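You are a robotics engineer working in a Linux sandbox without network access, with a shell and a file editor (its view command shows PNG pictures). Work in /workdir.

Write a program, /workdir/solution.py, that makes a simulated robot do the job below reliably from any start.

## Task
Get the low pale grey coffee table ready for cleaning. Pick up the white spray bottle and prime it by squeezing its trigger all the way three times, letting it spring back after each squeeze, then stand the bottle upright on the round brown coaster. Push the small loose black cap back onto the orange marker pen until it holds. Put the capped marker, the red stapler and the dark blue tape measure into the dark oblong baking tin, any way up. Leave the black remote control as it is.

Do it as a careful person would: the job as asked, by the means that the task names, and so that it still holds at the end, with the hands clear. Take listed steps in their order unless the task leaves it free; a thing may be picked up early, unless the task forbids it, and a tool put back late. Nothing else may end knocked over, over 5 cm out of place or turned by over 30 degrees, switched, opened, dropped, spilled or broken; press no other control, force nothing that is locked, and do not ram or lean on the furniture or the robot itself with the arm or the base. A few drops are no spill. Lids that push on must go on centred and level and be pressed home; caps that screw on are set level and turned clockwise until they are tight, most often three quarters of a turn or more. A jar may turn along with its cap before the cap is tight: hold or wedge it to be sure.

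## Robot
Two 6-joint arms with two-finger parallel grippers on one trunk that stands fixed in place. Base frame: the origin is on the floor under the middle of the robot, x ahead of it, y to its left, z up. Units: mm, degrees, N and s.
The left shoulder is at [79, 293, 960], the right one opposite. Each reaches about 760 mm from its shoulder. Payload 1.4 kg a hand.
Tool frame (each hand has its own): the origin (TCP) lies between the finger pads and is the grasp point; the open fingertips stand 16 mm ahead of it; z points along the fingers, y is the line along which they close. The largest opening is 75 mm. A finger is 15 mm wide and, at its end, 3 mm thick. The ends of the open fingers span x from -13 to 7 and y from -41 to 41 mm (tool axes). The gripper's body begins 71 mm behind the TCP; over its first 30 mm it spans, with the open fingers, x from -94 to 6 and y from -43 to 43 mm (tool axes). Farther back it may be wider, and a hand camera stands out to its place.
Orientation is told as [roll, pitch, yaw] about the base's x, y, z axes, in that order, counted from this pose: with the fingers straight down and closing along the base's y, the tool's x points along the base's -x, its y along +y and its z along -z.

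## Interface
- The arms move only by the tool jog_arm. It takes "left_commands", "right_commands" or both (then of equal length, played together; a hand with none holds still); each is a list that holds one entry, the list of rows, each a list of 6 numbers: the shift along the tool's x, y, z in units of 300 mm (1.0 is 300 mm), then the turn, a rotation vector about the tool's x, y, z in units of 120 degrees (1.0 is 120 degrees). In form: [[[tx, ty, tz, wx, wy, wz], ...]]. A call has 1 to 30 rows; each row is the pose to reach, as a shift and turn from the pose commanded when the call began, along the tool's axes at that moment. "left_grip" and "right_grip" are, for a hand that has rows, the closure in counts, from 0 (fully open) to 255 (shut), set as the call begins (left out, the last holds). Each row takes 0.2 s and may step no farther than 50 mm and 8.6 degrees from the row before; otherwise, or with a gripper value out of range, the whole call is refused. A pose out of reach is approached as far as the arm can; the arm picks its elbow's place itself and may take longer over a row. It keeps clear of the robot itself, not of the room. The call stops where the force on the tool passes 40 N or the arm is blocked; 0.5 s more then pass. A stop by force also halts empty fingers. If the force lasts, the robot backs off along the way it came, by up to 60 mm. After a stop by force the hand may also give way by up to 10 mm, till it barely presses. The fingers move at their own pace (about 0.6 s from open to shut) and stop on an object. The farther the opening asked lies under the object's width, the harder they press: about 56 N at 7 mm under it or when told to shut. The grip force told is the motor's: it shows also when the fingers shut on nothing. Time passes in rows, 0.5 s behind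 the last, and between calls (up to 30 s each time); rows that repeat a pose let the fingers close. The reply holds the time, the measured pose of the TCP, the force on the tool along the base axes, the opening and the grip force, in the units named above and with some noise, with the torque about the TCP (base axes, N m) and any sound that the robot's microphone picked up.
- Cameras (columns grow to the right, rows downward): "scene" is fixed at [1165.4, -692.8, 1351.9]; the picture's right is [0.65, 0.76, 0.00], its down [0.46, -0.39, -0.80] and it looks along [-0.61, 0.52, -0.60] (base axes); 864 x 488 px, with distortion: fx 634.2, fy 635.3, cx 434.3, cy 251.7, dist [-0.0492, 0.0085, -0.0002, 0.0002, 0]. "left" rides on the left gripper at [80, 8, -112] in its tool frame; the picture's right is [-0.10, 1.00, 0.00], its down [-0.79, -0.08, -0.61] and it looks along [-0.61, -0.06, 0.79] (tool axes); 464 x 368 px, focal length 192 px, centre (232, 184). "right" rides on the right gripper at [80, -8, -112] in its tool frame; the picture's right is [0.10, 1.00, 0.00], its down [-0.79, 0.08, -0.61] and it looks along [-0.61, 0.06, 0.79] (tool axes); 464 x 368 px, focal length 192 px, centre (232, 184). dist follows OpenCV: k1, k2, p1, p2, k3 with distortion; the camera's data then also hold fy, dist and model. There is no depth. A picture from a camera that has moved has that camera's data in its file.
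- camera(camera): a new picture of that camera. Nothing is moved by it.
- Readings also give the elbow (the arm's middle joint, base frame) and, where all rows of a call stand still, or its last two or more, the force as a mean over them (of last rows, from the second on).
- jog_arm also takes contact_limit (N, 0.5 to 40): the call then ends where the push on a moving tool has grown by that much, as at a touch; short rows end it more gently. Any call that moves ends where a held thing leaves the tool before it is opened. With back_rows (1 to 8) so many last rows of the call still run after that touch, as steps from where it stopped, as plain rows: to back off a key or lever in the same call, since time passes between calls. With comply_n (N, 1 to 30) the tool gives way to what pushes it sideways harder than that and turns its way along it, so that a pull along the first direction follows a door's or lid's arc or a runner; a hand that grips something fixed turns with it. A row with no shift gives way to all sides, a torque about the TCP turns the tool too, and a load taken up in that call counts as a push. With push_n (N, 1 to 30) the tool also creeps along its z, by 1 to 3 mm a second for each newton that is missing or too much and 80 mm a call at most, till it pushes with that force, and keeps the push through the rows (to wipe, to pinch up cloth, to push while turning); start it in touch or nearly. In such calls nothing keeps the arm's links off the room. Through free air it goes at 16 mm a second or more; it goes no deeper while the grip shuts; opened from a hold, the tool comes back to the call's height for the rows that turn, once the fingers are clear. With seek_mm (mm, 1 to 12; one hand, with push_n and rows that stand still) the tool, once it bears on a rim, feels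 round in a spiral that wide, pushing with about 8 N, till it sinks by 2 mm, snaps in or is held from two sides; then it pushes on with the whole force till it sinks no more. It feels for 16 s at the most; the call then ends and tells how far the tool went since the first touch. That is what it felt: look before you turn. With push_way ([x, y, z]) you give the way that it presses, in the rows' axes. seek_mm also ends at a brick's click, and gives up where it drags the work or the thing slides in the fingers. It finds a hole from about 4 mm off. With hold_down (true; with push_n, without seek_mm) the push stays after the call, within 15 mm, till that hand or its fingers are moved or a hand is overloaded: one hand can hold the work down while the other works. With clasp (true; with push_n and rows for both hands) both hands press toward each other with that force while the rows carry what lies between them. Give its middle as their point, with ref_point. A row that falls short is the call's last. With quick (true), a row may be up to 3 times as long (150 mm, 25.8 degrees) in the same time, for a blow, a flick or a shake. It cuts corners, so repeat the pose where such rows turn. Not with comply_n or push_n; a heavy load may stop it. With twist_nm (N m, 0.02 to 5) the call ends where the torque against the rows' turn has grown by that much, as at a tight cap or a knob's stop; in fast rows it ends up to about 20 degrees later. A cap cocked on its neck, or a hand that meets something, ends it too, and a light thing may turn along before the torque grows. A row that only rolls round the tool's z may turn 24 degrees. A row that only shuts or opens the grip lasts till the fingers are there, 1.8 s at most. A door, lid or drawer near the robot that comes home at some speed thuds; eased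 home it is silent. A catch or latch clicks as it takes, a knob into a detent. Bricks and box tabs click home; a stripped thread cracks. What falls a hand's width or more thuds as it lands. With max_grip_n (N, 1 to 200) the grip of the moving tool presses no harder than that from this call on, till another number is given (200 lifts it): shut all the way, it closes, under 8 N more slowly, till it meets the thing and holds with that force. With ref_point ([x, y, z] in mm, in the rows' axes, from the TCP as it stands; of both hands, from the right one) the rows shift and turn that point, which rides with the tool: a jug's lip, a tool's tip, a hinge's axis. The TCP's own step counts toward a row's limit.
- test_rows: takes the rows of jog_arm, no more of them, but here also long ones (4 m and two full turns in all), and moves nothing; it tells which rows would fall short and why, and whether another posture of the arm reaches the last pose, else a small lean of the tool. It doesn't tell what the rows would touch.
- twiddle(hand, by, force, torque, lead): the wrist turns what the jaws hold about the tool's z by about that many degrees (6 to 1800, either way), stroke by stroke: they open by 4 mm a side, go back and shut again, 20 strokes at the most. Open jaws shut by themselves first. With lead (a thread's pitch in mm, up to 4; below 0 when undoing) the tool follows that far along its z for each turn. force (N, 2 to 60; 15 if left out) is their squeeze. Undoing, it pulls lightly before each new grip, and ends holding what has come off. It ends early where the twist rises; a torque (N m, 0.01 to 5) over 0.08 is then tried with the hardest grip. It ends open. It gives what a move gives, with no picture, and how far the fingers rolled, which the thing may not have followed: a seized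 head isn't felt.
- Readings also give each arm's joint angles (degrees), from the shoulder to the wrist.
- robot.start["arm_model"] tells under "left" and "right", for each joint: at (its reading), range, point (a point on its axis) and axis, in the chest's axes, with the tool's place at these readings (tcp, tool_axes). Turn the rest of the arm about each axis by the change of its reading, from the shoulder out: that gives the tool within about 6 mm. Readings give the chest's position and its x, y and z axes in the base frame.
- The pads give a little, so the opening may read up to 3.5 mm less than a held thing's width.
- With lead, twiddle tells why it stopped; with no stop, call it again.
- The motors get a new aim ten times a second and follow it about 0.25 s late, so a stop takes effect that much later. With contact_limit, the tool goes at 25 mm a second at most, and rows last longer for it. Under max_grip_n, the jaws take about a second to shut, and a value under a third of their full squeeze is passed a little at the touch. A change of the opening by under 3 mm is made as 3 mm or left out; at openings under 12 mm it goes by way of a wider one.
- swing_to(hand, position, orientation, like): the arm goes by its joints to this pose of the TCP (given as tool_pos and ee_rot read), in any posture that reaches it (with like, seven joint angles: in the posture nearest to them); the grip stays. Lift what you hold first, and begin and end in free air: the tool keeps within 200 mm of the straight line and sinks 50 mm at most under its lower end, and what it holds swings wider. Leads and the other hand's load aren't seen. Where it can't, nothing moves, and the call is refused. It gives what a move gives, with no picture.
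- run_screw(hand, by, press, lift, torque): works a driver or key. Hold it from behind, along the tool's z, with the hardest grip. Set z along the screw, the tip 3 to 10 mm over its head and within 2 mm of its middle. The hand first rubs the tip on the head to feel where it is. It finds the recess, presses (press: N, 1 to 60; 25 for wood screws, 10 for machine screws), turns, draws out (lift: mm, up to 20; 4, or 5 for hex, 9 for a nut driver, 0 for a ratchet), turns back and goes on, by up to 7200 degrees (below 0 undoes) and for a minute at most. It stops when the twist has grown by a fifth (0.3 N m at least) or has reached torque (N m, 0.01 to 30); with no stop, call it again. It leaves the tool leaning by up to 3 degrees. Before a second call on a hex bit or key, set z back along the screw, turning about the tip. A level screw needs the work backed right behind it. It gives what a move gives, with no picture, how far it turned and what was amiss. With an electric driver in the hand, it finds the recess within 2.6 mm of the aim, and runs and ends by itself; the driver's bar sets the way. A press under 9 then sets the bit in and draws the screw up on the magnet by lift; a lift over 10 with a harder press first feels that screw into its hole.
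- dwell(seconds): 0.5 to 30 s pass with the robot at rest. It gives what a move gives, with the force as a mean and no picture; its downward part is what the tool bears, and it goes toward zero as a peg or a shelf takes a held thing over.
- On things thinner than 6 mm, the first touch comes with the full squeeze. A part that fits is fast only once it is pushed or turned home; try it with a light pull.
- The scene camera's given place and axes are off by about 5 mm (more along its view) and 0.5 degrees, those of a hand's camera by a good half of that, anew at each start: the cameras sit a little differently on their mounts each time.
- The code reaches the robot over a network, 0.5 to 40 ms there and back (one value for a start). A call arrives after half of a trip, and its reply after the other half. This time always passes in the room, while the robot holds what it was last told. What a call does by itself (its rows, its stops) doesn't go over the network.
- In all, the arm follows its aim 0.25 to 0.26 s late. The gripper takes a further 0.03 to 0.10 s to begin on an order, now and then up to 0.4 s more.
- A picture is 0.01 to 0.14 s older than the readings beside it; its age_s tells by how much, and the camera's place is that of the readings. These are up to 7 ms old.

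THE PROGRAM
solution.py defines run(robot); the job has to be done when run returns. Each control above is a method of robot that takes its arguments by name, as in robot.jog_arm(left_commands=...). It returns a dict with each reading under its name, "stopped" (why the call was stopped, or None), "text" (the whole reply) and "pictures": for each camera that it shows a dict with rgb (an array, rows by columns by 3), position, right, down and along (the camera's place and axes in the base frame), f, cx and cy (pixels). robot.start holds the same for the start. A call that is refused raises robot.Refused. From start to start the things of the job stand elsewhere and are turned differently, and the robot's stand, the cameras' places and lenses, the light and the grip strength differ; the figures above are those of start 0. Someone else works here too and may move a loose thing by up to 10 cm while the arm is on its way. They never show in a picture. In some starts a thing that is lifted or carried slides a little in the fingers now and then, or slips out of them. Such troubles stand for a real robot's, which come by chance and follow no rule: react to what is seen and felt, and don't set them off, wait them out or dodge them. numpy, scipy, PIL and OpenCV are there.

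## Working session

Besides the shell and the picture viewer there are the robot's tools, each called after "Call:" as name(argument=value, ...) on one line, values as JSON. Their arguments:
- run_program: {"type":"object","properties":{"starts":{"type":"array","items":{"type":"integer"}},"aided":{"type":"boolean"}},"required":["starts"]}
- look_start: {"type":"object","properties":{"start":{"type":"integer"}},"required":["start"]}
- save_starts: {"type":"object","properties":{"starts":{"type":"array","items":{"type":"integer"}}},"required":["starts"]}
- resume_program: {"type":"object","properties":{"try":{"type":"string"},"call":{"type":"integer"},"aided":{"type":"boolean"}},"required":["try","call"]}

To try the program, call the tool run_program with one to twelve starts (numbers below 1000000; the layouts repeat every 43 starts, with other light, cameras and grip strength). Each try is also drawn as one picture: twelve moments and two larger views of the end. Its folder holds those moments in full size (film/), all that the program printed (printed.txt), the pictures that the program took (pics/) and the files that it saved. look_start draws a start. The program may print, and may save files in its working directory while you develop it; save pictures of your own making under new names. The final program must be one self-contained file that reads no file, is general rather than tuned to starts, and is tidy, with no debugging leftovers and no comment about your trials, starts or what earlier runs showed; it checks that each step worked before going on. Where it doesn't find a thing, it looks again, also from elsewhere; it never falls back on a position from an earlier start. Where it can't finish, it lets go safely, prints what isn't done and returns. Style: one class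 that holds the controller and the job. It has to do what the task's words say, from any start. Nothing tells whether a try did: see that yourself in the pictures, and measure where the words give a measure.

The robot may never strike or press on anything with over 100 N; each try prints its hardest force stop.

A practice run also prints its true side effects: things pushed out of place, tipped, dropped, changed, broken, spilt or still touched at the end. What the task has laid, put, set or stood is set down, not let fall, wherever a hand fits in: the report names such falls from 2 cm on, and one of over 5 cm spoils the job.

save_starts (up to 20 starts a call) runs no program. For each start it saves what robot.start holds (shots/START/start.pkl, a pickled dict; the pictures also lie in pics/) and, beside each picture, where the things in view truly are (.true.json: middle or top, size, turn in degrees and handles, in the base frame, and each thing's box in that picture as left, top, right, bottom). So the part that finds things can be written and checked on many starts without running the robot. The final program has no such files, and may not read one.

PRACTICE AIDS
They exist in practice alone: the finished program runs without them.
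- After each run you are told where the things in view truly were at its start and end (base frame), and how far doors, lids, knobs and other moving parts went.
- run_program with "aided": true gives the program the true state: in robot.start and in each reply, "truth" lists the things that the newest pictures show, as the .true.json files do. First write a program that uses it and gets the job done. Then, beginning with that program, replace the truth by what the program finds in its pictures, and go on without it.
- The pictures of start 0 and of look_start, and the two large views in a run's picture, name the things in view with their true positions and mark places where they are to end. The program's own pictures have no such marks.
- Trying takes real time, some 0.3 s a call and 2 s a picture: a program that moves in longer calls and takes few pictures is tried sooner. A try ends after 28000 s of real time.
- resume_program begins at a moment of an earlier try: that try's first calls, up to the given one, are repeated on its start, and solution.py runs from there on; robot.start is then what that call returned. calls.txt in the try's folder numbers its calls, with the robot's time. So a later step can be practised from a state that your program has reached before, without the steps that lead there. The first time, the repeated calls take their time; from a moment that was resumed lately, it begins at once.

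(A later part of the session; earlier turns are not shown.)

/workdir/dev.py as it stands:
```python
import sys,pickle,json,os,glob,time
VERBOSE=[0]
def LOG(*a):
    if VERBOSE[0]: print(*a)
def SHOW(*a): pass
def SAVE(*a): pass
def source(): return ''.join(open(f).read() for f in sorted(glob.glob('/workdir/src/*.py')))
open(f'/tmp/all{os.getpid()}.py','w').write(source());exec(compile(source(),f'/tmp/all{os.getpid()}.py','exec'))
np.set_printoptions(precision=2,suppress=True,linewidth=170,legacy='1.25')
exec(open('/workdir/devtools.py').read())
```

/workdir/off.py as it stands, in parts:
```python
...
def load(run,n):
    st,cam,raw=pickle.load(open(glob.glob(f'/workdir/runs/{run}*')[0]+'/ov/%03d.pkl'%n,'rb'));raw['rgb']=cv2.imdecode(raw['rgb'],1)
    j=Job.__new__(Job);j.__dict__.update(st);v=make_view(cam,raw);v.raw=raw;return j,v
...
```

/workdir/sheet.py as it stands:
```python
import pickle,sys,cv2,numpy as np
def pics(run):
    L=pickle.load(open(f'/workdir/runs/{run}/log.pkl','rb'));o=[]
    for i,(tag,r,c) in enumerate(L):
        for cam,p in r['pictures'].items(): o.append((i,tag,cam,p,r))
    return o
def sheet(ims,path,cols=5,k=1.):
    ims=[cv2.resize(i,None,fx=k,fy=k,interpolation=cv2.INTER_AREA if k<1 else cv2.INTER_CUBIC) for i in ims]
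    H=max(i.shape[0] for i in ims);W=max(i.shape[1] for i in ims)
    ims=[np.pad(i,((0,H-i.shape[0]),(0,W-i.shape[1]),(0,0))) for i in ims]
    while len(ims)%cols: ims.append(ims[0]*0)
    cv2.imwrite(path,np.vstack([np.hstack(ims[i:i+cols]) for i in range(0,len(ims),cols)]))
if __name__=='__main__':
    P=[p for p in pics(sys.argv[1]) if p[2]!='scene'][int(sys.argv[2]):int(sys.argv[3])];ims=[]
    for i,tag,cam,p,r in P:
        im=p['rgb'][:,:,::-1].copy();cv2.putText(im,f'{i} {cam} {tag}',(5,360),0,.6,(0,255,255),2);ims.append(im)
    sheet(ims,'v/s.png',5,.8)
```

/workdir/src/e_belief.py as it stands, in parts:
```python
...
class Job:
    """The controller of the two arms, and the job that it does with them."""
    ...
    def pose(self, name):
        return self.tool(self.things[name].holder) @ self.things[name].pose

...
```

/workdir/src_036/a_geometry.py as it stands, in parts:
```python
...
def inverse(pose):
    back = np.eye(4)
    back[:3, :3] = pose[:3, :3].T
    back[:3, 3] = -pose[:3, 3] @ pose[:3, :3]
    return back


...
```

View /workdir/v/o.jpg

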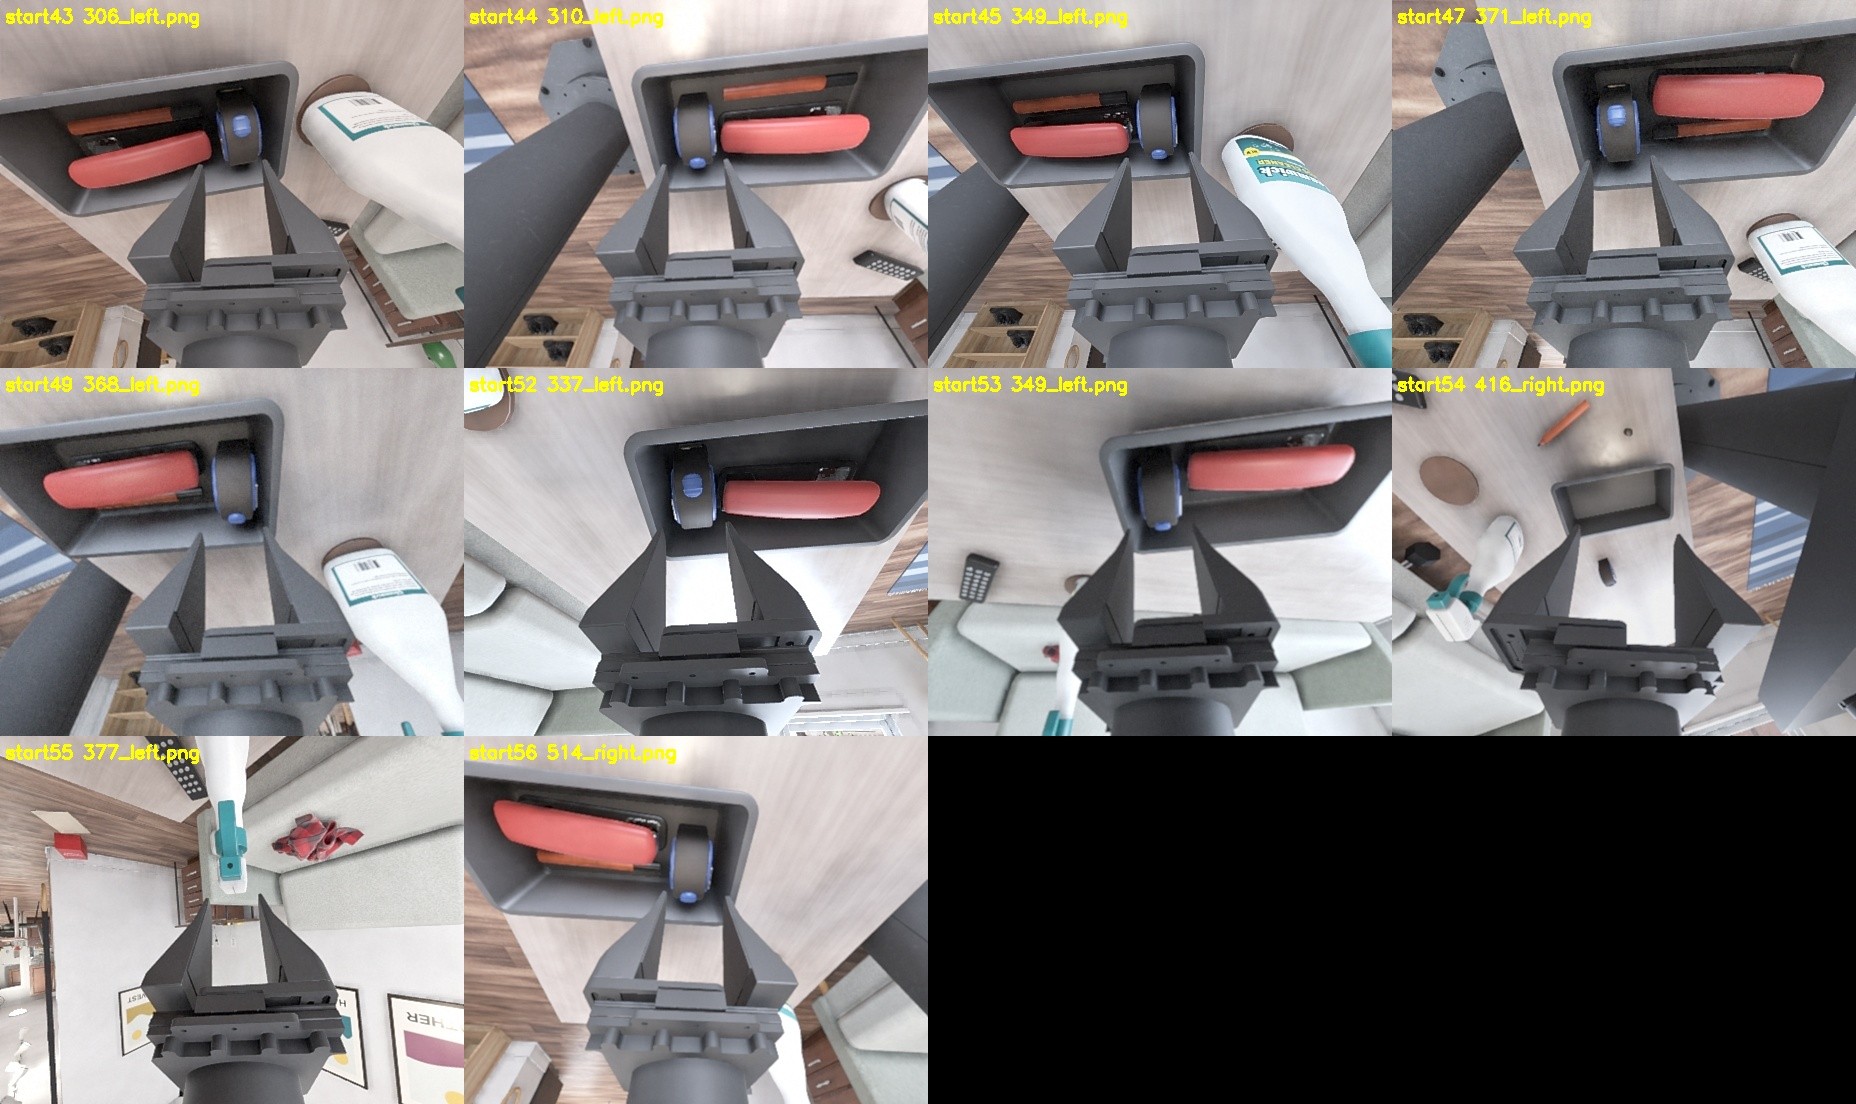

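```bash
cd /workdir && cat lg.sh; ls runs/036_start55 runs/036_start52 | head -40; ls runs/036_start55/pics | tail -22 | tr '\n' ' '; grep -n "CHECK\|TROUBLE" runs/036_start55/log.txt 2>/dev/null | cut -c1-200; tail -42 runs/036_start55/log.txt | cut -c1-130
```

```text
#!/bin/bash
# lg.sh run [grep pattern]
grep -vE " (match|seek) " /workdir/runs/$1*/log.txt | grep -E "${2:-.}" | cut -c1-${3:-200}
runs/036_start52:
calls.txt
cappen.state
drive.txt
faced.state
film
film.png
leavebottle.state
log.txt
ov
pics
primebottle.state
printed.txt
putmarker.state
putstapler.state
puttape.state
shots.pkl
solution.py
standbottle.state
votes.pkl

runs/036_start55:
calls.txt
cappen.state
drive.txt
faced.state
film
film.png
leavebottle.state
log.txt
ov
pics
primebottle.state
printed.txt
putmarker.state
putstapler.state
puttape.state
shots.pkl
solution.py
standbottle.state
332_left.json 332_left.png 342_left.json 342_left.png 347_scene.json 347_scene.png 351_left.json 351_left.png 354_left.json 354_left.png 362_left.json 362_left.png 363_scene.json 363_scene.png 364_left.json 364_left.png 367_scene.json 367_scene.png 368_left.json 368_left.png 377_left.json 377_left.png 262:  34.5 CHECKPOINT primebottle call 41
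408: 105.9 CHECKPOINT standbottle call 94
482: 122.5 CHECKPOINT cappen call 112
665: 180.9 CHECKPOINT faced call 161
863: 208.6 CHECKPOINT putmarker call 199
989: 270.5 CHECKPOINT putstapler call 248
1055: 302.4 CHECKPOINT puttape call 276
1125: 343.4 CHECKPOINT leavebottle call 312
 363.9 PIC 73 left
 363.9 match scene tin (0.44, 0.5, 0.1)
 363.9 match scene coaster (1.0, 0.34, 0.0)
 363.9 match scene bottle (0.77, 0.16, 0.3)
 363.9 match scene remote (0.57, 0.76, 0.2)
 363.9 match scene tin (0.44, 0.5, 0.1)
 363.9 match scene bottle (0.77, 0.16, 0.3)
 363.9 match scene remote (0.57, 0.76, 0.2)
 363.9 match left tin None
 363.9 match left coaster None
 363.9 match left bottle (0.92, 0.79, 0.0)
 363.9 match left remote None
 363.9 match left tin None
 363.9 match left coaster None
 363.9 match left remote None
 363.9 PIC 74 scene
 363.9 PIC 75 left
 366.6 match scene tin (0.44, 0.5, 0.1)
 366.6 match scene coaster (1.0, 0.7, 0.0)
 366.6 match scene bottle None
 366.6 match scene remote (0.63, 0.76, 0.2)
 366.6 match scene tin (0.44, 0.5, 0.1)
 366.6 match scene bottle None
 366.6 match left tin None
 366.6 match left coaster None
 366.6 match left bottle (0.92, 0.79, 0.0)
 366.6 match left remote (0.92, 0.27, 1.2)
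 366.6 match left tin None
 366.6 match left coaster None
 366.6 match left remote (0.92, 0.27, 1.2)
 366.6 PIC 76 scene
 366.6 PIC 77 left
 368.2 glide left 1.2 0.2
 370.0 lay bottle left off [ 0.36 -0.53 -0.1  -3.69 -2.71 -1.34]
 375.5 glide left 2.3 0.5
 375.5 match left tin None
 375.5 match left coaster None
 375.5 match left bottle (1.0, 0.99, 0.1)
 375.5 match left remote (0.66, 0.57, 0.4)
 375.5 match left tin None
 375.5 match left coaster None
 375.5 PIC 78 left
```

```bash
cd /workdir && cat src/g_handling.py
```

```text
    # Planning. A purpose is a function that tells what it costs to do a step with
    # a hand and a grip, after checking so many ways of doing it against the
    # obstacles (with 0, by reach alone). What can't be done costs infinitely much.

    def reach(self, hand, poses):
        """What it costs an arm to work at each of some poses, and to draw back or rise from it."""
        poses = np.reshape(poses, (-1, 4, 4))
        postures = [self.readings_for(hand, near)
                    for near in (poses, poses @ shift(z=-STAND_OFF), shift(z=25) @ poses)]
        return 0.7 * sum(strain(hand, joints) for joints in postures) + self.distrust(hand, *postures)

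    def distrust(self, hand, *postures):
        """A cost for work that takes an arm near postures in which it had a mishap."""
        ways = [np.nan_to_num(np.min([travel(near, joints) for near in postures], axis=0))
                for joints in self.arms[hand].mishaps]
        return sum(2 * np.exp(-(way / 130) ** 2) + 4 * np.exp(-(way / 40) ** 2) for way in ways)

    def crowding(self, hand, pose, opening, obstacles, load=(), rise=0):
        """What it costs to work at a pose as near to the obstacles as it is. The hand
        also has to draw back from there, and to rise by some way with its load."""
        stops = [(pose, load), *((pose @ shift(z=-STAND_OFF * share), ()) for share in (1, 0.5)),
                 *((shift(z=height) @ pose, load) for height in range(rise, 10, -40))]
        room = np.inf
        for near, carried in stops:
            joints = self.solve(hand, near, 2)
            if joints is None:
                return np.inf
            room = min(room, self.room(hand, joints, opening, obstacles, carried, 16),
                       gap(arm_shape(link_poses(hand, joints), opening)[1:], TRUNK, 24) - 8)
            if room <= 0:
                return np.inf
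        return 4 * ramp(room, 16, 0) ** 2

    def taker(self, name, rest, purpose, *without):
        """A function that finds the best way (cost, hand, grip) to take a thing at a pose."""
        obstacles, known = self.obstacles(name, *SIDE, *without), {}

        def serves(hand, grip, most):
            key = hand, grip.pose.tobytes(), most
            if key not in known:
                known[key] = purpose(hand, grip, most)
            return known[key]

        def best(pose, most=400):
            def judge(hand, grip):
                swept = [] if np.allclose(grip.pose, grip.entry) else self.solids(name, inverse(grip.pose))
                cost = self.crowding(hand, pose @ grip.entry, grip.opening, obstacles, swept)
                return cost + serves(hand, grip, 20) - serves(hand, grip, 0) if cost < np.inf else cost

            return cheapest([(cost + grip.cost + serves(hand, grip, 0), hand, grip)
                             for hand, arm in self.arms.items() if arm.held in (None, name)
                             for cost, grip in zip(self.reach(hand, pose @ entries), grips(name, rest))
                             if cost < np.inf and (grip.firm or purpose is any_grip)], judge, most)

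        entries = np.reshape([grip.entry for grip in grips(name, rest)], (-1, 4, 4))
        return best

    def lays(self, hand, grip, name, costs, poses, most, base=None):
        """The cheapest of some poses to lay a thing at: the cost and the pose."""
        costs = costs + self.reach(hand, poses @ grip.pose)
        obstacles = most and self.obstacles(name, *SIDE, "coaster" if base == "coaster" else name)
        load = most and self.solids(name, inverse(grip.pose))
        return cheapest(zip(costs, poses), lambda pose: self.crowding(
            hand, pose @ grip.pose, grip.width + RELEASE, obstacles, load, DESCENTS[base][0]),
            most, most // 5 + 1)[:2]

    def best_take(self, name, purpose, *without):
        """The best way (cost, hand, grip) to take a thing where it is, with some others gone."""
        pose = self.pose(name)
        return self.taker(name, way_of_resting(name, pose), purpose, *without)(pose)

    def spots(self, name, rest, kept_free=()):
        """Poses on the table where a thing has room."""
        others = self.obstacles(name, *SIDE) + list(kept_free)
        if "tin" in self.things:
            others += placed(self.pose("tin"), SHAPES["tin"])
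        grid = box(np.arange(200, 720, 25), np.arange(-480, 481, 25), (0,))
        grid = grid[self.outlying(grid[:, :2]) < 10]
        poses = [shift(*place) @ turn(Z, yaw) @ RESTS[name][rest]
                 for place in grid for yaw in range(0, 1 if (name, rest) == ("cap", 0) else 360, 20)]
        poses = [poses[i] for i in self.random.permutation(len(poses))[:3000]]
        free = [pose for pose in poses if gap(self.solids(name, pose), others, 25) >= 25]
        return np.reshape(free, (-1, 4, 4))

    def relayer(self, name, purpose):
        """A function that finds the cost and the pose of laying a thing on the
        table so that a hand can then take it for a purpose."""
        holder, here = self.things[name].holder, self.pose(name)
        rest = self.arms[holder].rest if holder else way_of_resting(name, here)
        taker, spots = self.taker(name, rest, purpose), self.spots(name, rest)
        costs = np.array([taker(pose, 0)[0] + apart(pose, here)[0] / 200 for pose in spots])
        costs, spots = costs[costs < np.inf], spots[costs < np.inf]
        retake = functools.cache(lambda i: taker(spots[i], 20)[0])

        def best(hand, grip, most):
            def judge(i, pose):
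                return retake(i) + self.lays(hand, grip, name, 0, pose[None], 1)[0]

            options = zip(costs + self.reach(hand, spots @ grip.pose), itertools.count(), spots)
            cost, _, pose = cheapest(options, judge, 5 * most, most // 5 + 1)
            return cost, pose

        return best

    # Taking and laying down.

    def hold(self, hand):
        """The grip that a hand has on its load."""
        arm = self.arms[hand]
        return Grip(inverse(self.things[arm.held].pose), None, arm.width, 0, 0, True)

    def confirm(self, camera, name):
        """Looks at a thing; raises unless it and its neighbours are about where they were."""
        before = {other: self.pose(other) for other, thing in self.things.items() if not thing.lost}
        if name not in self.look(camera) or any(self.things[other].lost for other in before):
            self.look("scene")
        for other, pose in {name: self.pose(name), **before}.items():
            distance, angle = apart(pose, self.pose(other))
            near = apart(self.pose(name), self.pose(other))[0] < 250
            missing = f"the {other} was not where it had been"
            if self.things[other].lost and (other == name or (near and self.troubles.count(missing) < 2)):
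                raise RuntimeError(missing)
            if (distance > 25 and near) or (other == name and angle > 15):
                self.wait(2.5)
                self.look(camera)
                raise RuntimeError(f"the {other} has been moved")

    def check_way(self, hand, pose, opening, *without):
        """Raises if something has got in the way of a tool at a pose."""
        joints = self.solve(hand, pose, 3)
        if joints is None or self.room(hand, joints, opening, self.obstacles(hand, *without),
                                       self.load(hand), 16) < -2.5:
            raise RuntimeError("the hand has no room")

    def check_load(self, hand):
        """Looks how a thing now sits in a hand; it may have slid or pivoted a long way."""
        name = self.arms[hand].held
        self.loosen(name)
        views = [self.picture(camera) for camera in ("scene", hand)]
        if not any([name in self.study(view) for view in views]):
            sights, pads = [self.sight(view, name) for view in views], fingers(self.opening(hand) - 8)
            guesses = [held for slide in (0, 10, 20) for held in
                       shift(z=slide) @ turn(Y, range(-90, 91, 9)) @ self.things[name].pose
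                       if not slide or gap(self.solids(name, held), pads, 1) < 0]
            votes = [support(name, self.tool(hand) @ held, in_hand(held), sights) for held in guesses]
            held = guesses[np.argmax(votes)]
            LOG('pivot', name, round(max(votes),2), apart(held, self.things[name].pose))  #DEV
            if max(votes) > 0.15:
                self.register(name, held, in_hand(held), hand)
                for view in views:
                    self.study(view)
        for view in views: SHOW(self, view)  #DEV

    def grasp(self, name, hand, grip):
        """Closes a hand on a thing, after looking at it twice on the way in."""
        arm = self.arms[hand]
        self.make_way(OTHER[hand], self.solve(hand, self.pose(name) @ grip.entry))
        self.set_grip(hand, grip.opening)
        self.move(hand, self.pose(name) @ grip.entry @ shift(z=-STAND_OFF))
        self.loosen(name)
        for back, pace, within in ((38, 12, 3), (18, 8, 1.8)):
            self.confirm(hand, name)
            self.check_way(hand, self.pose(name) @ grip.entry, grip.opening, name)
            self.glide(hand, self.pose(name) @ grip.entry @ shift(z=-back), pace, within)
        self.line(hand, self.pose(name) @ grip.entry, 5)
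        held = inverse(self.tool(hand)) @ self.pose(name) @ grip.entry @ inverse(grip.pose)
        LOG('take', name, hand, 'off', to_twist(held @ grip.pose), 'grip', to_twist(grip.pose).round())  #DEV
        if apart(held, inverse(grip.pose))[0] > 7:
            raise self.mishap(hand, f"the fingers didn't get round the {name}")
        self.things[name].handled = True
        self.set_grip(hand, 0)
        LOG('width', self.opening(hand), grip.width, self.reply[hand+'_grip_force'])  #DEV
        if abs(self.opening(hand) + 1 - grip.width) > 5:
            self.set_grip(hand, grip.opening)
            raise self.mishap(hand, f"the fingers missed the {name}")
        held = shift(y=-(held @ grip.pose)[1, 3]) @ held
        arm.held, arm.width, arm.rest = name, self.opening(hand), way_of_resting(name, self.pose(name))
        self.register(name, held, in_hand(held), hand)

    def take(self, name, hand, grip):
        """Lifts a thing a little. One that slides far in the fingers is set down again."""
        self.grasp(name, hand, grip)
        self.glide(hand, shift(z=25) @ self.tool(hand), 8, 10)
        if name not in self.look(hand) and name != "cap":
            before = self.hold(hand).pose
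            self.check_load(hand)
            if apart(before, self.hold(hand).pose)[0] > 12:
                self.sink(hand)
                raise RuntimeError(f"the {name} slid in the fingers")

    def lay(self, hand, target, base=None):
        """Sets a held thing down at a pose, which is given in the axes of a base if there is one."""
        arm, name = self.arms[hand], self.arms[hand].held

        def above(height):
            frame = self.pose(base) if base else np.eye(4)
            return shift(z=height) @ frame @ target @ inverse(self.things[name].pose)

        self.make_way(OTHER[hand], self.solve(hand, above(0)))
        self.move(hand, above(DESCENTS[base][0]))
        before = above(0)
        self.check_load(hand)
        if base and self.things[base].lost:
            self.look("scene")
        if (base and self.things[base].lost) or apart(before, above(0))[0] > 25:
            raise RuntimeError(f"the {base or name} has moved")
        self.check_way(hand, above(0), arm.width + RELEASE, "coaster" if base == "coaster" else name)
        self.glide(hand, above(DESCENTS[base][1]), 10, 3)
        self.line(hand, above(-4), 4)
        LOG('lay', name, hand, 'off', to_twist(inverse(above(0)) @ self.tool(hand)))  #DEV
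        if self.tool(hand)[2, 3] > above(18)[2, 3]:
            raise self.mishap(hand, f"the {name} met something on its way down")
        self.release(hand)

    def sink(self, hand):
        """Lowers a held thing straight to the table, and lets go."""
        height = lowest(self.solids(self.arms[hand].held)) - TABLE
        self.line(hand, shift(z=-height - 3) @ self.tool(hand), 5)
        self.release(hand)

    def release(self, hand):
        self.relax(hand)
        self.let_go(hand, 6)
        self.set_grip(hand, self.arms[hand].width + RELEASE)
        self.glide(hand, self.tool(hand) @ shift(z=-STAND_OFF), 12)

    def put_aside(self, hand, kept_free=()):
        """Lays a held thing on a free place of the table, well within reach."""
        arm = self.arms[hand]
        spots = self.spots(arm.held, arm.rest, kept_free)
        costs = np.linalg.norm(spots[:, :2, 3] - MIDDLE, axis=1) / 80
        cost, pose = self.lays(hand, self.hold(hand), arm.held, costs, spots, 100)
        if cost == np.inf:
            raise RuntimeError(f"no free place for the {arm.held}")
        self.lay(hand, pose)

    def clear_beside(self, name):
        """Moves aside one of the job's loose things that keeps the hands from another."""
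        for other in ("pen", "cap", "marker", "stapler", "tape"):
            if other != name and other in self.things and not self.things[other].holder:
                cost, hand, grip = self.best_take(name, any_grip, other)
                cost, *choice = self.best_take(other, any_grip) if cost < np.inf else (cost,)
                if cost < np.inf:
                    joints = self.readings_for(hand, self.pose(name) @ grip.entry)
                    kept_free = arm_shape(self.links(hand, joints), 75)
                    self.take(other, *choice)
                    return self.put_aside(choice[0], kept_free)
        raise RuntimeError(f"no way to get hold of the {name}")

    def relay(self, name, purpose):
        """Shifts a thing on the table: to where a hand can take it for a purpose, or else nearer."""
        relayer, hand = self.relayer(name, purpose), self.things[name].holder
        if not hand:
            cost, hand, grip = self.best_take(name, lambda *way: relayer(*way)[0])
            if cost == np.inf:
                cost, hand, grip = self.best_take(name, any_grip)
            if cost == np.inf:
                return self.empty_hands() if any(arm.held for arm in self.arms.values()) else self.clear_beside(name)
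            self.take(name, hand, grip)
        cost, pose = relayer(hand, self.hold(hand), 60)
        LOG('relay', name, round(cost,2))  #DEV
        if cost < np.inf:
            self.lay(hand, pose)
        else:
            self.put_aside(hand)
        self.look(hand)

    def ready(self, name, purpose):
        """Sees to it that a hand can take a thing for a purpose; returns the hand and the grip."""
        for shifts_left in (3, 2, 1, 0):
            if not self.things[name].holder:
                cost, *choice = self.best_take(name, purpose)
                LOG('ready', name, round(cost,2))  #DEV
                if cost < np.inf:
                    return choice
            if shifts_left:
                self.relay(name, purpose)
        raise RuntimeError(f"no good way to hold the {name}")

    def empty_hands(self):
        """Lays whatever the hands hold on the table."""
        for hand, arm in self.arms.items():
            if arm.held:
                self.put_aside(hand)

    def sink_loads(self):
        """The last resort to get the hands empty."""
        for hand, arm in self.arms.items():
            if arm.held:
                self.sink(hand)

    def serves(self, name, purpose):
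        """Whether a thing is held in a way that serves a purpose well enough."""
        holder = self.things[name].holder
        return holder and purpose(holder, self.hold(holder), 60) < 8

    def fetch(self, name, purpose):
        """Gets a thing into a hand in a way that serves a purpose; returns the hand."""
        if not self.serves(name, purpose):
            self.take(name, *self.ready(name, purpose))
        return self.things[name].holder
```

```bash
cd /workdir && cat src/h_bottle.py src/j_tin.py
```

```text
    # The bottle: one hand holds its head, the other pinches trigger and collar.

    def on_coaster(self, hand, grip, most):
        """The cost and the pose of standing the bottle on the coaster."""
        return self.lays(hand, grip, "bottle", 0, self.pose("coaster") @ shift(z=6) @ YAWS, most, "coaster")

    def raising(self, hand, grip, most):
        """The cost and the arm's path of raising the fallen bottle by its neck. The foot
        slides on the table, which bears most of the weight, and may swing round."""
        pose, obstacles = self.pose("bottle"), most and self.obstacles("bottle", "coaster", *SIDE)
        ahead, lifts = unit(pose[:3, 2] * [1, 1, 0]), np.linspace(0, 90, 19)
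        foot, load, options = shift(*pose[:2, 3], TABLE), self.solids("bottle", inverse(grip.pose)), []
        for drag, swing in itertools.product((60, 120, 180), range(-180, 181, 20)):
            poses = foot @ turn(Z, swing * ramp(lifts, 25, 90)) @ turn(np.cross(ahead, Z), lifts)
            poses[:, :3, 3] += np.outer(lifts / 90, drag * ahead) + np.outer(ramp(lifts, 70, 90), 12 * Z)
            path = self.readings_for(hand, poses @ inverse(foot) @ pose @ grip.pose)
            options.append((3 * strain(hand, path).mean() + abs(swing) / 90 + drag / 200, path))

        def judge(path):
            return max(0 if self.room(hand, path[i], grip.width, obstacles, load if i > 8 else (), 16) > 3
                       else np.inf for i in range(3, 19, 3))

        return cheapest(options, judge, most, 1)[:2]

    def right_bottle(self):
        """Finds the bottle and the coaster, and raises the bottle if it has fallen over."""
        self.locate("bottle", "coaster")
        if self.things["bottle"].holder or not way_of_resting("bottle", self.pose("bottle")):
            return
        cost, hand, grip = self.best_take("bottle", lambda *way: self.raising(*way)[0])
        LOG('raise', round(cost,2))  #DEV
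        if cost == np.inf:
            self.clear_beside("bottle")
            raise RuntimeError("the fallen bottle is hard to get at")
        self.park(OTHER[hand])
        self.grasp("bottle", hand, grip)
        cost, path = self.raising(hand, self.hold(hand), 40)
        if cost == np.inf or self.drive(hand, path, 8):
            self.release(hand)
            raise self.mishap(hand, "the bottle can't be raised")
        self.arms[hand].rest = 0
        self.check_load(hand)

    def squeezer(self):
        """A function that finds, for a hand and its grip, the best way to work the trigger:
        the cost, the bottle's pose, and the other hand's pose in the bottle's axes."""
        obstacles, here = self.obstacles("bottle", *SIDE), self.pose("bottle")[:3, 3]
        places = [place for place in box(range(330, 640, 30), range(-210, 211, 30), (TABLE + 30, TABLE + 60, TABLE + 105))
                  if gap([solid(None, ring(0, 56) + place, ring(270, 56) + place)], obstacles) > 25]
        poses = np.concatenate([shift(*place) @ YAWS for place in places] * len(PINCHES))
        pinches = np.repeat(PINCHES, len(poses) // len(PINCHES), axis=0)
        costs = np.linalg.norm((poses[:, :3, 3] - here) * [1, 1, 3], axis=1) / 300
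        costs = {hand: costs + self.outlying(poses[:, :2, 3]) / 40 + self.reach(OTHER[hand], poses @ pinches)
                 for hand in SIDE}

        def best(hand, grip, most):
            def judge(pose, pinch):
                other, joints = OTHER[hand], self.readings_for(hand, pose @ grip.pose)
                leeway = min(self.leeway({hand: joints, other: self.readings_for(other, near)})
                             for near in (pose @ pinch, pose @ pinch @ shift(z=-STAND_OFF)))
                if leeway < 8:
                    return np.inf
                holder = arm_shape(self.links(hand, joints), grip.width)
                pincher = arm_shape(self.links(other, self.readings_for(other, pose @ pinch)), 75)
                elbow_room = min(gap(holder[:2], pincher), gap(pincher[:2], holder))
                return (2 * ramp(leeway, 28, 8) + 2 * ramp(elbow_room, 55, 15)
                        + self.crowding(hand, pose @ grip.pose, grip.width, obstacles)
                        + self.crowding(other, pose @ pinch, 75, obstacles + holder))

            some = np.flatnonzero(costs[hand] < np.inf)
            sums = costs[hand][some] + self.reach(hand, poses[some] @ grip.pose)
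            return cheapest([(sums[i], poses[some[i]], pinches[some[i]])
                             for i in np.argsort(sums)[:1 + 8 * most]], judge, 8 * most, most // 5 + 1)

        return best

    def squeeze(self, hand, pinch, force):
        """Pinches the trigger once and lets it spring back; returns whether it went all the way."""
        self.loosen("bottle")
        self.confirm(hand, "bottle")
        self.glide(hand, self.pose("bottle") @ pinch, 8, 2)
        self.heard = ""
        self.set_grip(hand, 0, force)
        self.wait(0.8)
        home = "click" in self.heard or SQUEEZED - 7 < self.opening(hand) < SQUEEZED
        LOG('squeezed', self.opening(hand), home)  #DEV
        self.squeezes += home
        self.set_grip(hand, 75)
        self.wait(0.8)
        return home

    def prime_bottle(self):
        if self.squeezes >= 3:
            return
        self.right_bottle()
        squeezer = self.squeezer()
        hand = self.fetch("bottle", lambda hand, grip, most: np.inf if grip.pose[2, 3] < 235 else (
            squeezer(hand, grip, most)[0] / 2 + min(self.on_coaster(hand, grip, most)[0], 5)))
        other, (cost, pose, pinch) = OTHER[hand], self.squeezer()(hand, self.hold(hand), 80)
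        LOG('squeeze plan', round(cost,2), pose is not None and pose[:3,3])  #DEV
        if cost == np.inf:
            raise RuntimeError("no place to work the trigger")
        self.park(other)
        self.set_grip(other, 75)
        self.move(hand, pose @ self.hold(hand).pose)
        self.check_load(hand)
        self.glide(hand, pose @ self.hold(hand).pose, 10, 5)
        self.move(other, self.pose("bottle") @ pinch @ shift(z=-STAND_OFF))
        self.confirm(other, "bottle")
        self.glide(other, self.pose("bottle") @ pinch @ shift(z=-35), 8, 2)
        while self.squeezes < 3:
            if not (self.squeeze(other, pinch, PINCH_FORCE) or self.squeeze(other, pinch, 200)):
                raise self.mishap(other, "the trigger doesn't go all the way")
        self.glide(other, self.tool(other) @ shift(z=-STAND_OFF), 12)

    def bottle_stands(self):
        """Whether the bottle stands free, upright and on the middle of the coaster."""
        x, y = (inverse(self.pose("coaster")) @ self.pose("bottle"))[:2, 3]
        return not self.things["bottle"].holder and np.hypot(x, y) < 18 and self.pose("bottle")[2, 2] > 0.99

    def stand_bottle(self):
        self.right_bottle()
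        if not self.bottle_stands():
            hand = self.fetch("bottle", lambda *way: self.on_coaster(*way)[0])
            self.park(OTHER[hand])
            self.check_load(hand)
            cost, pose = self.on_coaster(hand, self.hold(hand), 60)
            if cost == np.inf:
                raise RuntimeError("the coaster is out of reach")
            self.lay(hand, inverse(self.pose("coaster")) @ pose, "coaster")
            self.confirm(hand, "bottle")
        if not self.bottle_stands():
            raise RuntimeError("the bottle isn't on the coaster")
    # The tin.

    def packer(self, name, corner):
        """A function that finds the cost and the pose of laying a thing in the tin."""
        (costs, poses), obstacles = berths(name, corner), self.obstacles(name, *SIDE)
        poses = self.pose("tin") @ poses
        free = np.array([gap(self.solids(name, pose), obstacles, 1) > 0 for pose in poses])
        return lambda hand, grip, most: self.lays(hand, grip, name, costs[free], poses[free], most, "tin")

    def packing_cost(self, name, corner):
        """What it costs to get a thing into its slot, if need be with a change of grip."""
        def purpose(*way):
            return packer(*way)[0]

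        packer = self.packer(name, corner)
        ways = [(grip.cost + purpose(hand, grip, 0), hand, grip)
                for hand in SIDE for grip in grips(name, 0) if grip.opening == grip.width + 28]
        easiest = cheapest(ways, lambda *way: purpose(*way, 20) - purpose(*way, 0), 24, 3)[0]
        if name not in self.things or easiest == np.inf:
            return easiest
        holder = self.things[name].holder
        direct = (purpose(holder, self.hold(holder), 20) if holder
                  else self.taker(name, 0, purpose)(self.pose(name), 0)[0])
        return np.clip(direct, easiest, easiest + 3)

    def choose_corner(self, name):
        """The mirror image of the slots that the hands serve best; None if a thing can't go there."""
        names = [other for other in SLOTS if other not in self.packed]
        corners = list(itertools.product((1, -1), repeat=2))
        costs = np.array([[self.packing_cost(other, corner) for other in names] for corner in corners])
        LOG('corners', np.round(costs,1).tolist())  #DEV
        best = np.minimum(costs, 30).sum(axis=1).argmin()
        return corners[best] if costs[best, names.index(name)] < np.inf else None

    def is_over_tin(self, name):
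        x, y = (inverse(self.pose("tin")) @ self.pose(name))[:2, 3]
        return abs(x) < 112 and abs(y) < 54

    def stow(self, name):
        if name in self.packed:
            return
        if name == "marker" and "pen" in self.things:
            raise RuntimeError("the pen has no cap on")
        self.locate("tin")
        try:
            self.locate(name)
        except RuntimeError:
            # What fell over the tin and shows nowhere else lies in it.
            if name not in self.things or not self.is_over_tin(name):
                raise
        if self.things[name].holder or not self.is_over_tin(name):
            corner = self.choose_corner(name)
            packer = self.packer(name, corner)
            hand = self.fetch(name, lambda *way: packer(*way)[0])
            cost, pose = self.packer(name, corner)(hand, self.hold(hand), 60)
            if cost == np.inf:
                raise RuntimeError("the tin is out of reach")
            self.lay(hand, inverse(self.pose("tin")) @ pose, "tin")
            self.look(hand)
        if not self.is_over_tin(name):
            raise RuntimeError(f"the {name} isn't in the tin")
        self.packed[name] = inverse(self.pose("tin")) @ self.pose(name)
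        del self.things[name]
```

```bash
cd /workdir && sed -n '408,482p' runs/036_start55/log.txt | grep -v None | cut -c1-130 | tail -32; echo ....; sed -n '1125,1165p' runs/036_start55/log.txt | grep -v None | cut -c1-130; grep -n "match.*\(coaster\|bottle\)\|seek" runs/036_start55/log.txt | awk -F: '$1>482 && $1<1125' | grep -v None | awk '{print $2,$4,$5,$6,$7,$8}' | tail -50 | paste - - 
```

```text
 110.0 nib 0.12 0.35
 110.0 match left coaster (1.0, 0.49, 0.5)
 110.0 match left bottle (0.81, 0.82, 0.6)
 110.0 match left remote (0.99, 1.0, 0.2)
 110.0 PIC 19 scene
 110.0 PIC 20 left
 113.6 match scene tin (0.62, 0.79, 0.3)
 113.6 match scene coaster (1.0, 0.67, 0.0)
 113.6 match scene bottle (0.7, 0.2, 1.7)
 113.6 match scene stapler (0.85, 1.0, 0.0)
 113.6 match scene pen (0.96, 1.0, 0.3)
 113.6 match scene tape (0.93, 1.0, 0.0)
 113.6 match scene remote (0.59, 0.76, 0.4)
 113.6 match scene cap (0.85, 1.0, 0.3)
 113.6 match scene bottle (0.7, 0.2, 1.7)
 113.6 match scene remote (0.58, 0.76, 0.4)
 113.6 nib 0.1 0.35
 113.6 match left bottle (0.78, 0.82, 0.0)
 113.6 match left remote (0.76, 0.18, 1.4)
 113.6 match left remote (0.76, 0.18, 1.4)
 113.6 PIC 21 scene
 113.6 PIC 22 left
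 115.2 glide left 0.9 0.3
 116.9 lay bottle left off [ 0.09 -1.08  0.28 -8.97  0.28  1.56]
 122.5 glide left 1.9 0.3
 122.5 match left bottle (0.97, 0.82, 2.4)
 122.5 match left stapler (0.91, 0.3, 0.1)
 122.5 match left remote (0.56, 0.38, 0.3)
 122.5 match left stapler (0.91, 0.3, 0.1)
 122.5 match left remote (0.56, 0.38, 0.3)
 122.5 PIC 23 left
 122.5 CHECKPOINT cappen call 112
....
 343.4 CHECKPOINT leavebottle call 312
 348.8 match scene tin (0.71, 0.83, 0.1)
 348.8 match scene coaster (1.0, 0.29, 0.0)
 348.8 match scene bottle (0.8, 0.31, 0.0)
 348.8 match scene remote (0.61, 0.76, 0.3)
 348.8 match scene coaster (1.0, 0.29, 0.0)
 348.8 match scene remote (0.61, 0.76, 0.3)
 348.8 PIC 70 scene
 348.8 ready bottle 0.84
 353.4 match left bottle (0.85, 0.72, 1.2)
 353.4 match left remote (0.48, 0.28, 0.3)
 353.4 match left remote (0.48, 0.28, 0.3)
 353.4 PIC 71 left
 355.2 glide left 1.2 0.2
 355.2 match left bottle (0.97, 0.88, 1.2)
 355.2 match left remote (0.42, 0.24, 0.1)
 355.2 match left remote (0.42, 0.24, 0.1)
 355.2 PIC 72 left
 356.8 glide left 1.1 0.1
 358.5 take bottle left off [ 0.08  0.14  0.02  0.78 -1.62 -0.32] grip [  0. 128.   0.   0.   0. 254.]
 359.6 width 24.0 25 51.2
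 363.9 glide left 0.8 0.7
 363.9 match left bottle (0.92, 0.8, 2.7)
 363.9 PIC 73 left
 363.9 match scene tin (0.44, 0.5, 0.1)
 363.9 match scene coaster (1.0, 0.34, 0.0)
 363.9 match scene bottle (0.77, 0.16, 0.3)
174.5 scene coaster (1.0, 0.3, 0.0)	174.5 scene bottle (0.79, 0.31, 0.0)
180.9 scene coaster (1.0, 0.3, 0.0)	180.9 scene bottle (0.8, 0.31, 0.0)
180.9 left coaster (0.91, 0.3, 0.1)	180.9 left bottle (1.0, 0.56, 0.1)
180.9 scene coaster (1.0, 0.29, 0.0)	180.9 scene bottle (0.8, 0.31, 0.0)
180.9 scene coaster (1.0, 0.3, 0.0)	180.9 left coaster (0.9, 0.3, 0.1)
180.9 left bottle (1.0, 0.51, 0.1)	184.0 scene coaster (1.0, 0.28, 0.0)
184.0 scene bottle (0.8, 0.31, 0.0)	184.0 scene coaster (1.0, 0.29, 0.0)
184.0 left coaster (0.87, 0.18, 0.8)	184.0 left bottle (0.96, 0.71, 1.3)
184.0 left coaster (0.91, 0.18, 0.2)	185.9 scene coaster (1.0, 0.29, 0.0)
185.9 scene bottle (0.8, 0.31, 0.0)	185.9 scene coaster (1.0, 0.29, 0.0)
185.9 left coaster (0.83, 0.18, 0.1)	185.9 left bottle (1.0, 0.64, 0.2)
185.9 left coaster (0.83, 0.18, 0.1)	187.3 scene coaster (1.0, 0.29, 0.0)
187.3 scene bottle (0.8, 0.31, 0.0)	187.3 scene coaster (1.0, 0.29, 0.0)
187.3 left coaster (0.86, 0.17, 0.2)	187.3 left bottle (1.0, 0.64, 0.2)
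187.3 left coaster (0.87, 0.17, 0.1)	208.6 left bottle (0.92, 0.97, 0.1)
227.1 scene coaster (1.0, 0.29, 0.0)	227.1 scene bottle (0.79, 0.31, 0.0)
227.1 scene coaster (1.0, 0.29, 0.0)	227.1 right coaster (0.97, 0.54, 0.3)
234.9 right coaster (1.0, 0.49, 0.2)	261.3 scene coaster (1.0, 0.29, 0.0)
261.3 scene bottle (0.8, 0.31, 0.0)	261.3 scene coaster (1.0, 0.29, 0.0)
261.3 right tin 0.61 (array([316., 21.,	277.6 right coaster (1.0, 0.49, 0.1)
279.4 right coaster (0.99, 0.51, 0.5)	292.9 scene coaster (1.0, 0.29, 0.0)
292.9 scene bottle (0.81, 0.31, 0.0)	292.9 scene coaster (1.0, 0.29, 0.0)
314.8 left coaster (1.0, 0.7, 1.9)	317.7 left coaster (1.0, 0.54, 0.0)
324.0 left coaster (1.0, 0.5, 1.2)	332.9 scene coaster (1.0, 0.29, 0.0)
332.9 scene bottle (0.8, 0.31, 0.0)	332.9 scene coaster (1.0, 0.29, 0.0)
```

View /workdir/runs/036_start55/film.png

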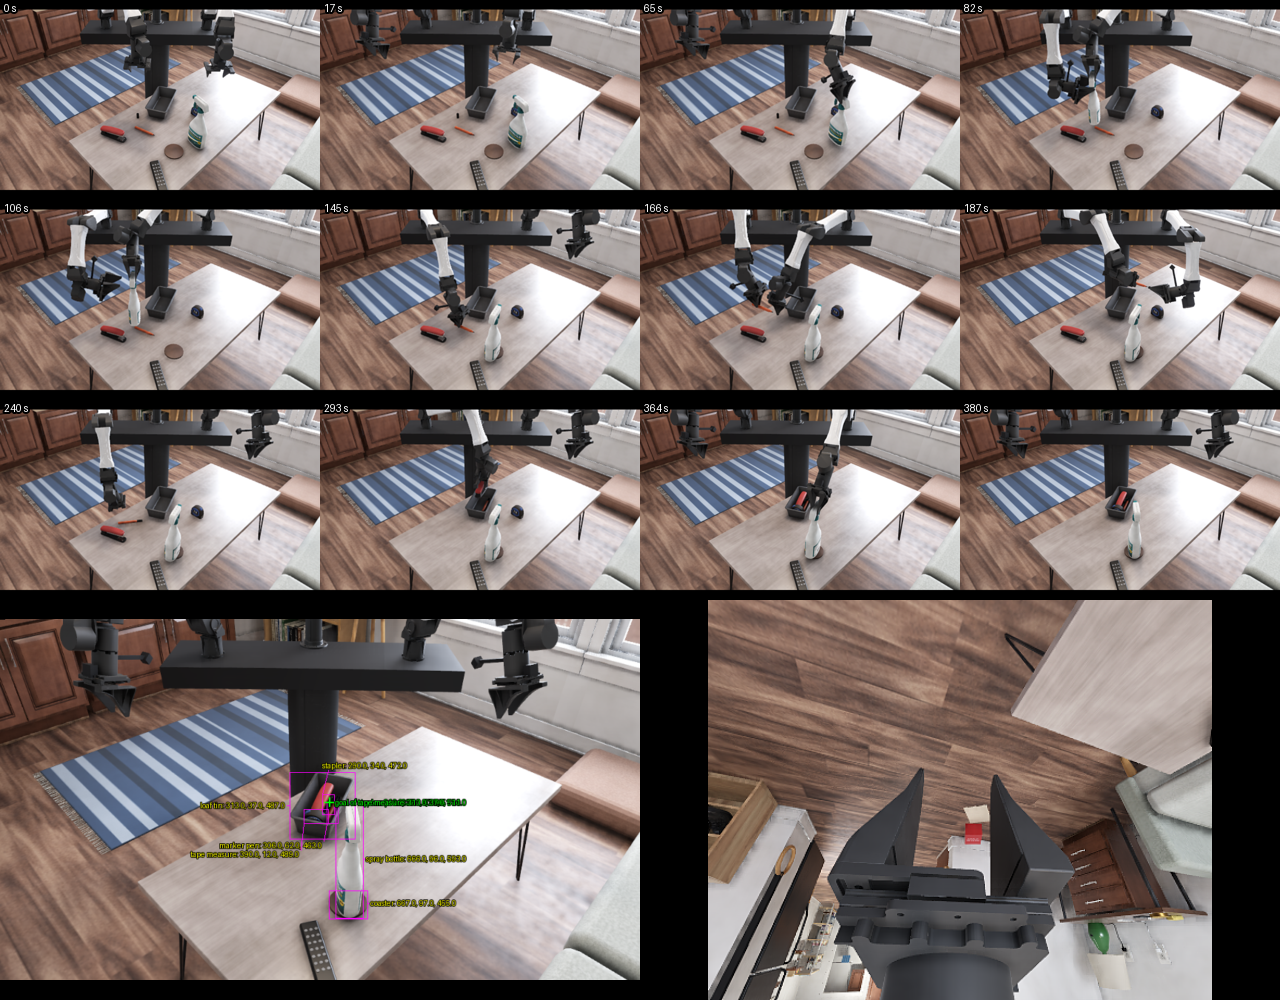

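```bash
cd /workdir && cat > t_x.py <<'E'
from off import *
for d in sorted(glob.glob('runs/03[0-9]*')):
    o=[]
    for s in ('cappen','leavebottle'):
        f=f'{d}/{s}.state'
        if os.path.exists(f):
            j=Job.__new__(Job);j.__dict__.update(pickle.load(open(f,'rb')))
            o.append(round(float(np.hypot(*(inverse(j.pose("coaster")) @ j.pose("bottle"))[:2, 3]))))
    print(d[5:].replace('_start','/'),o,end='; ')
E
timeout 100 python t_x.py; echo; for n in 52 53; do t=$(grep "lay marker" runs/036_start$n/log.txt | tail -1 | awk '{print $1}'); awk -v t=$t '$1>t && /PIC/ {print; exit}' runs/036_start$n/log.txt; done
```

```text
030/0 [3, 1]; 030/1 [4, 5]; 030/10 [4, 2]; 030/13 [8, 8]; 030/17 [3, 2]; 030/2 [5, 4]; 030/3 [6, 5]; 030/4 [4, 4]; 030/5 [8, 11]; 030/6 [3, 1]; 031/0 [7, 4]; 031/19 [5, 6]; 031/21 [1, 8]; 031/22 [11, 18]; 031/23 [7, 7]; 031/24 [2, 2]; 031/3 [6, 7]; 031/5 [6, 9]; 032/0 []; 033/0 []; 034/0 []; 035/20 [2, 1]; 035/25 [3, 2]; 035/26 [7, 4]; 035/27 [2, 2]; 035/28 [2, 2]; 035/29 [4, 5]; 035/7 [0, 2]; 035/8 [7, 6]; 036/43 [6, 5]; 036/44 [1, 1]; 036/45 [3, 2]; 036/47 [2, 2]; 036/49 [7, 4]; 036/52 [2, 3]; 036/53 [8, 8]; 036/54 []; 036/55 [15, 22]; 036/56 [8, 8]; 
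 287.2 PIC 52 left
 283.6 PIC 59 left
```

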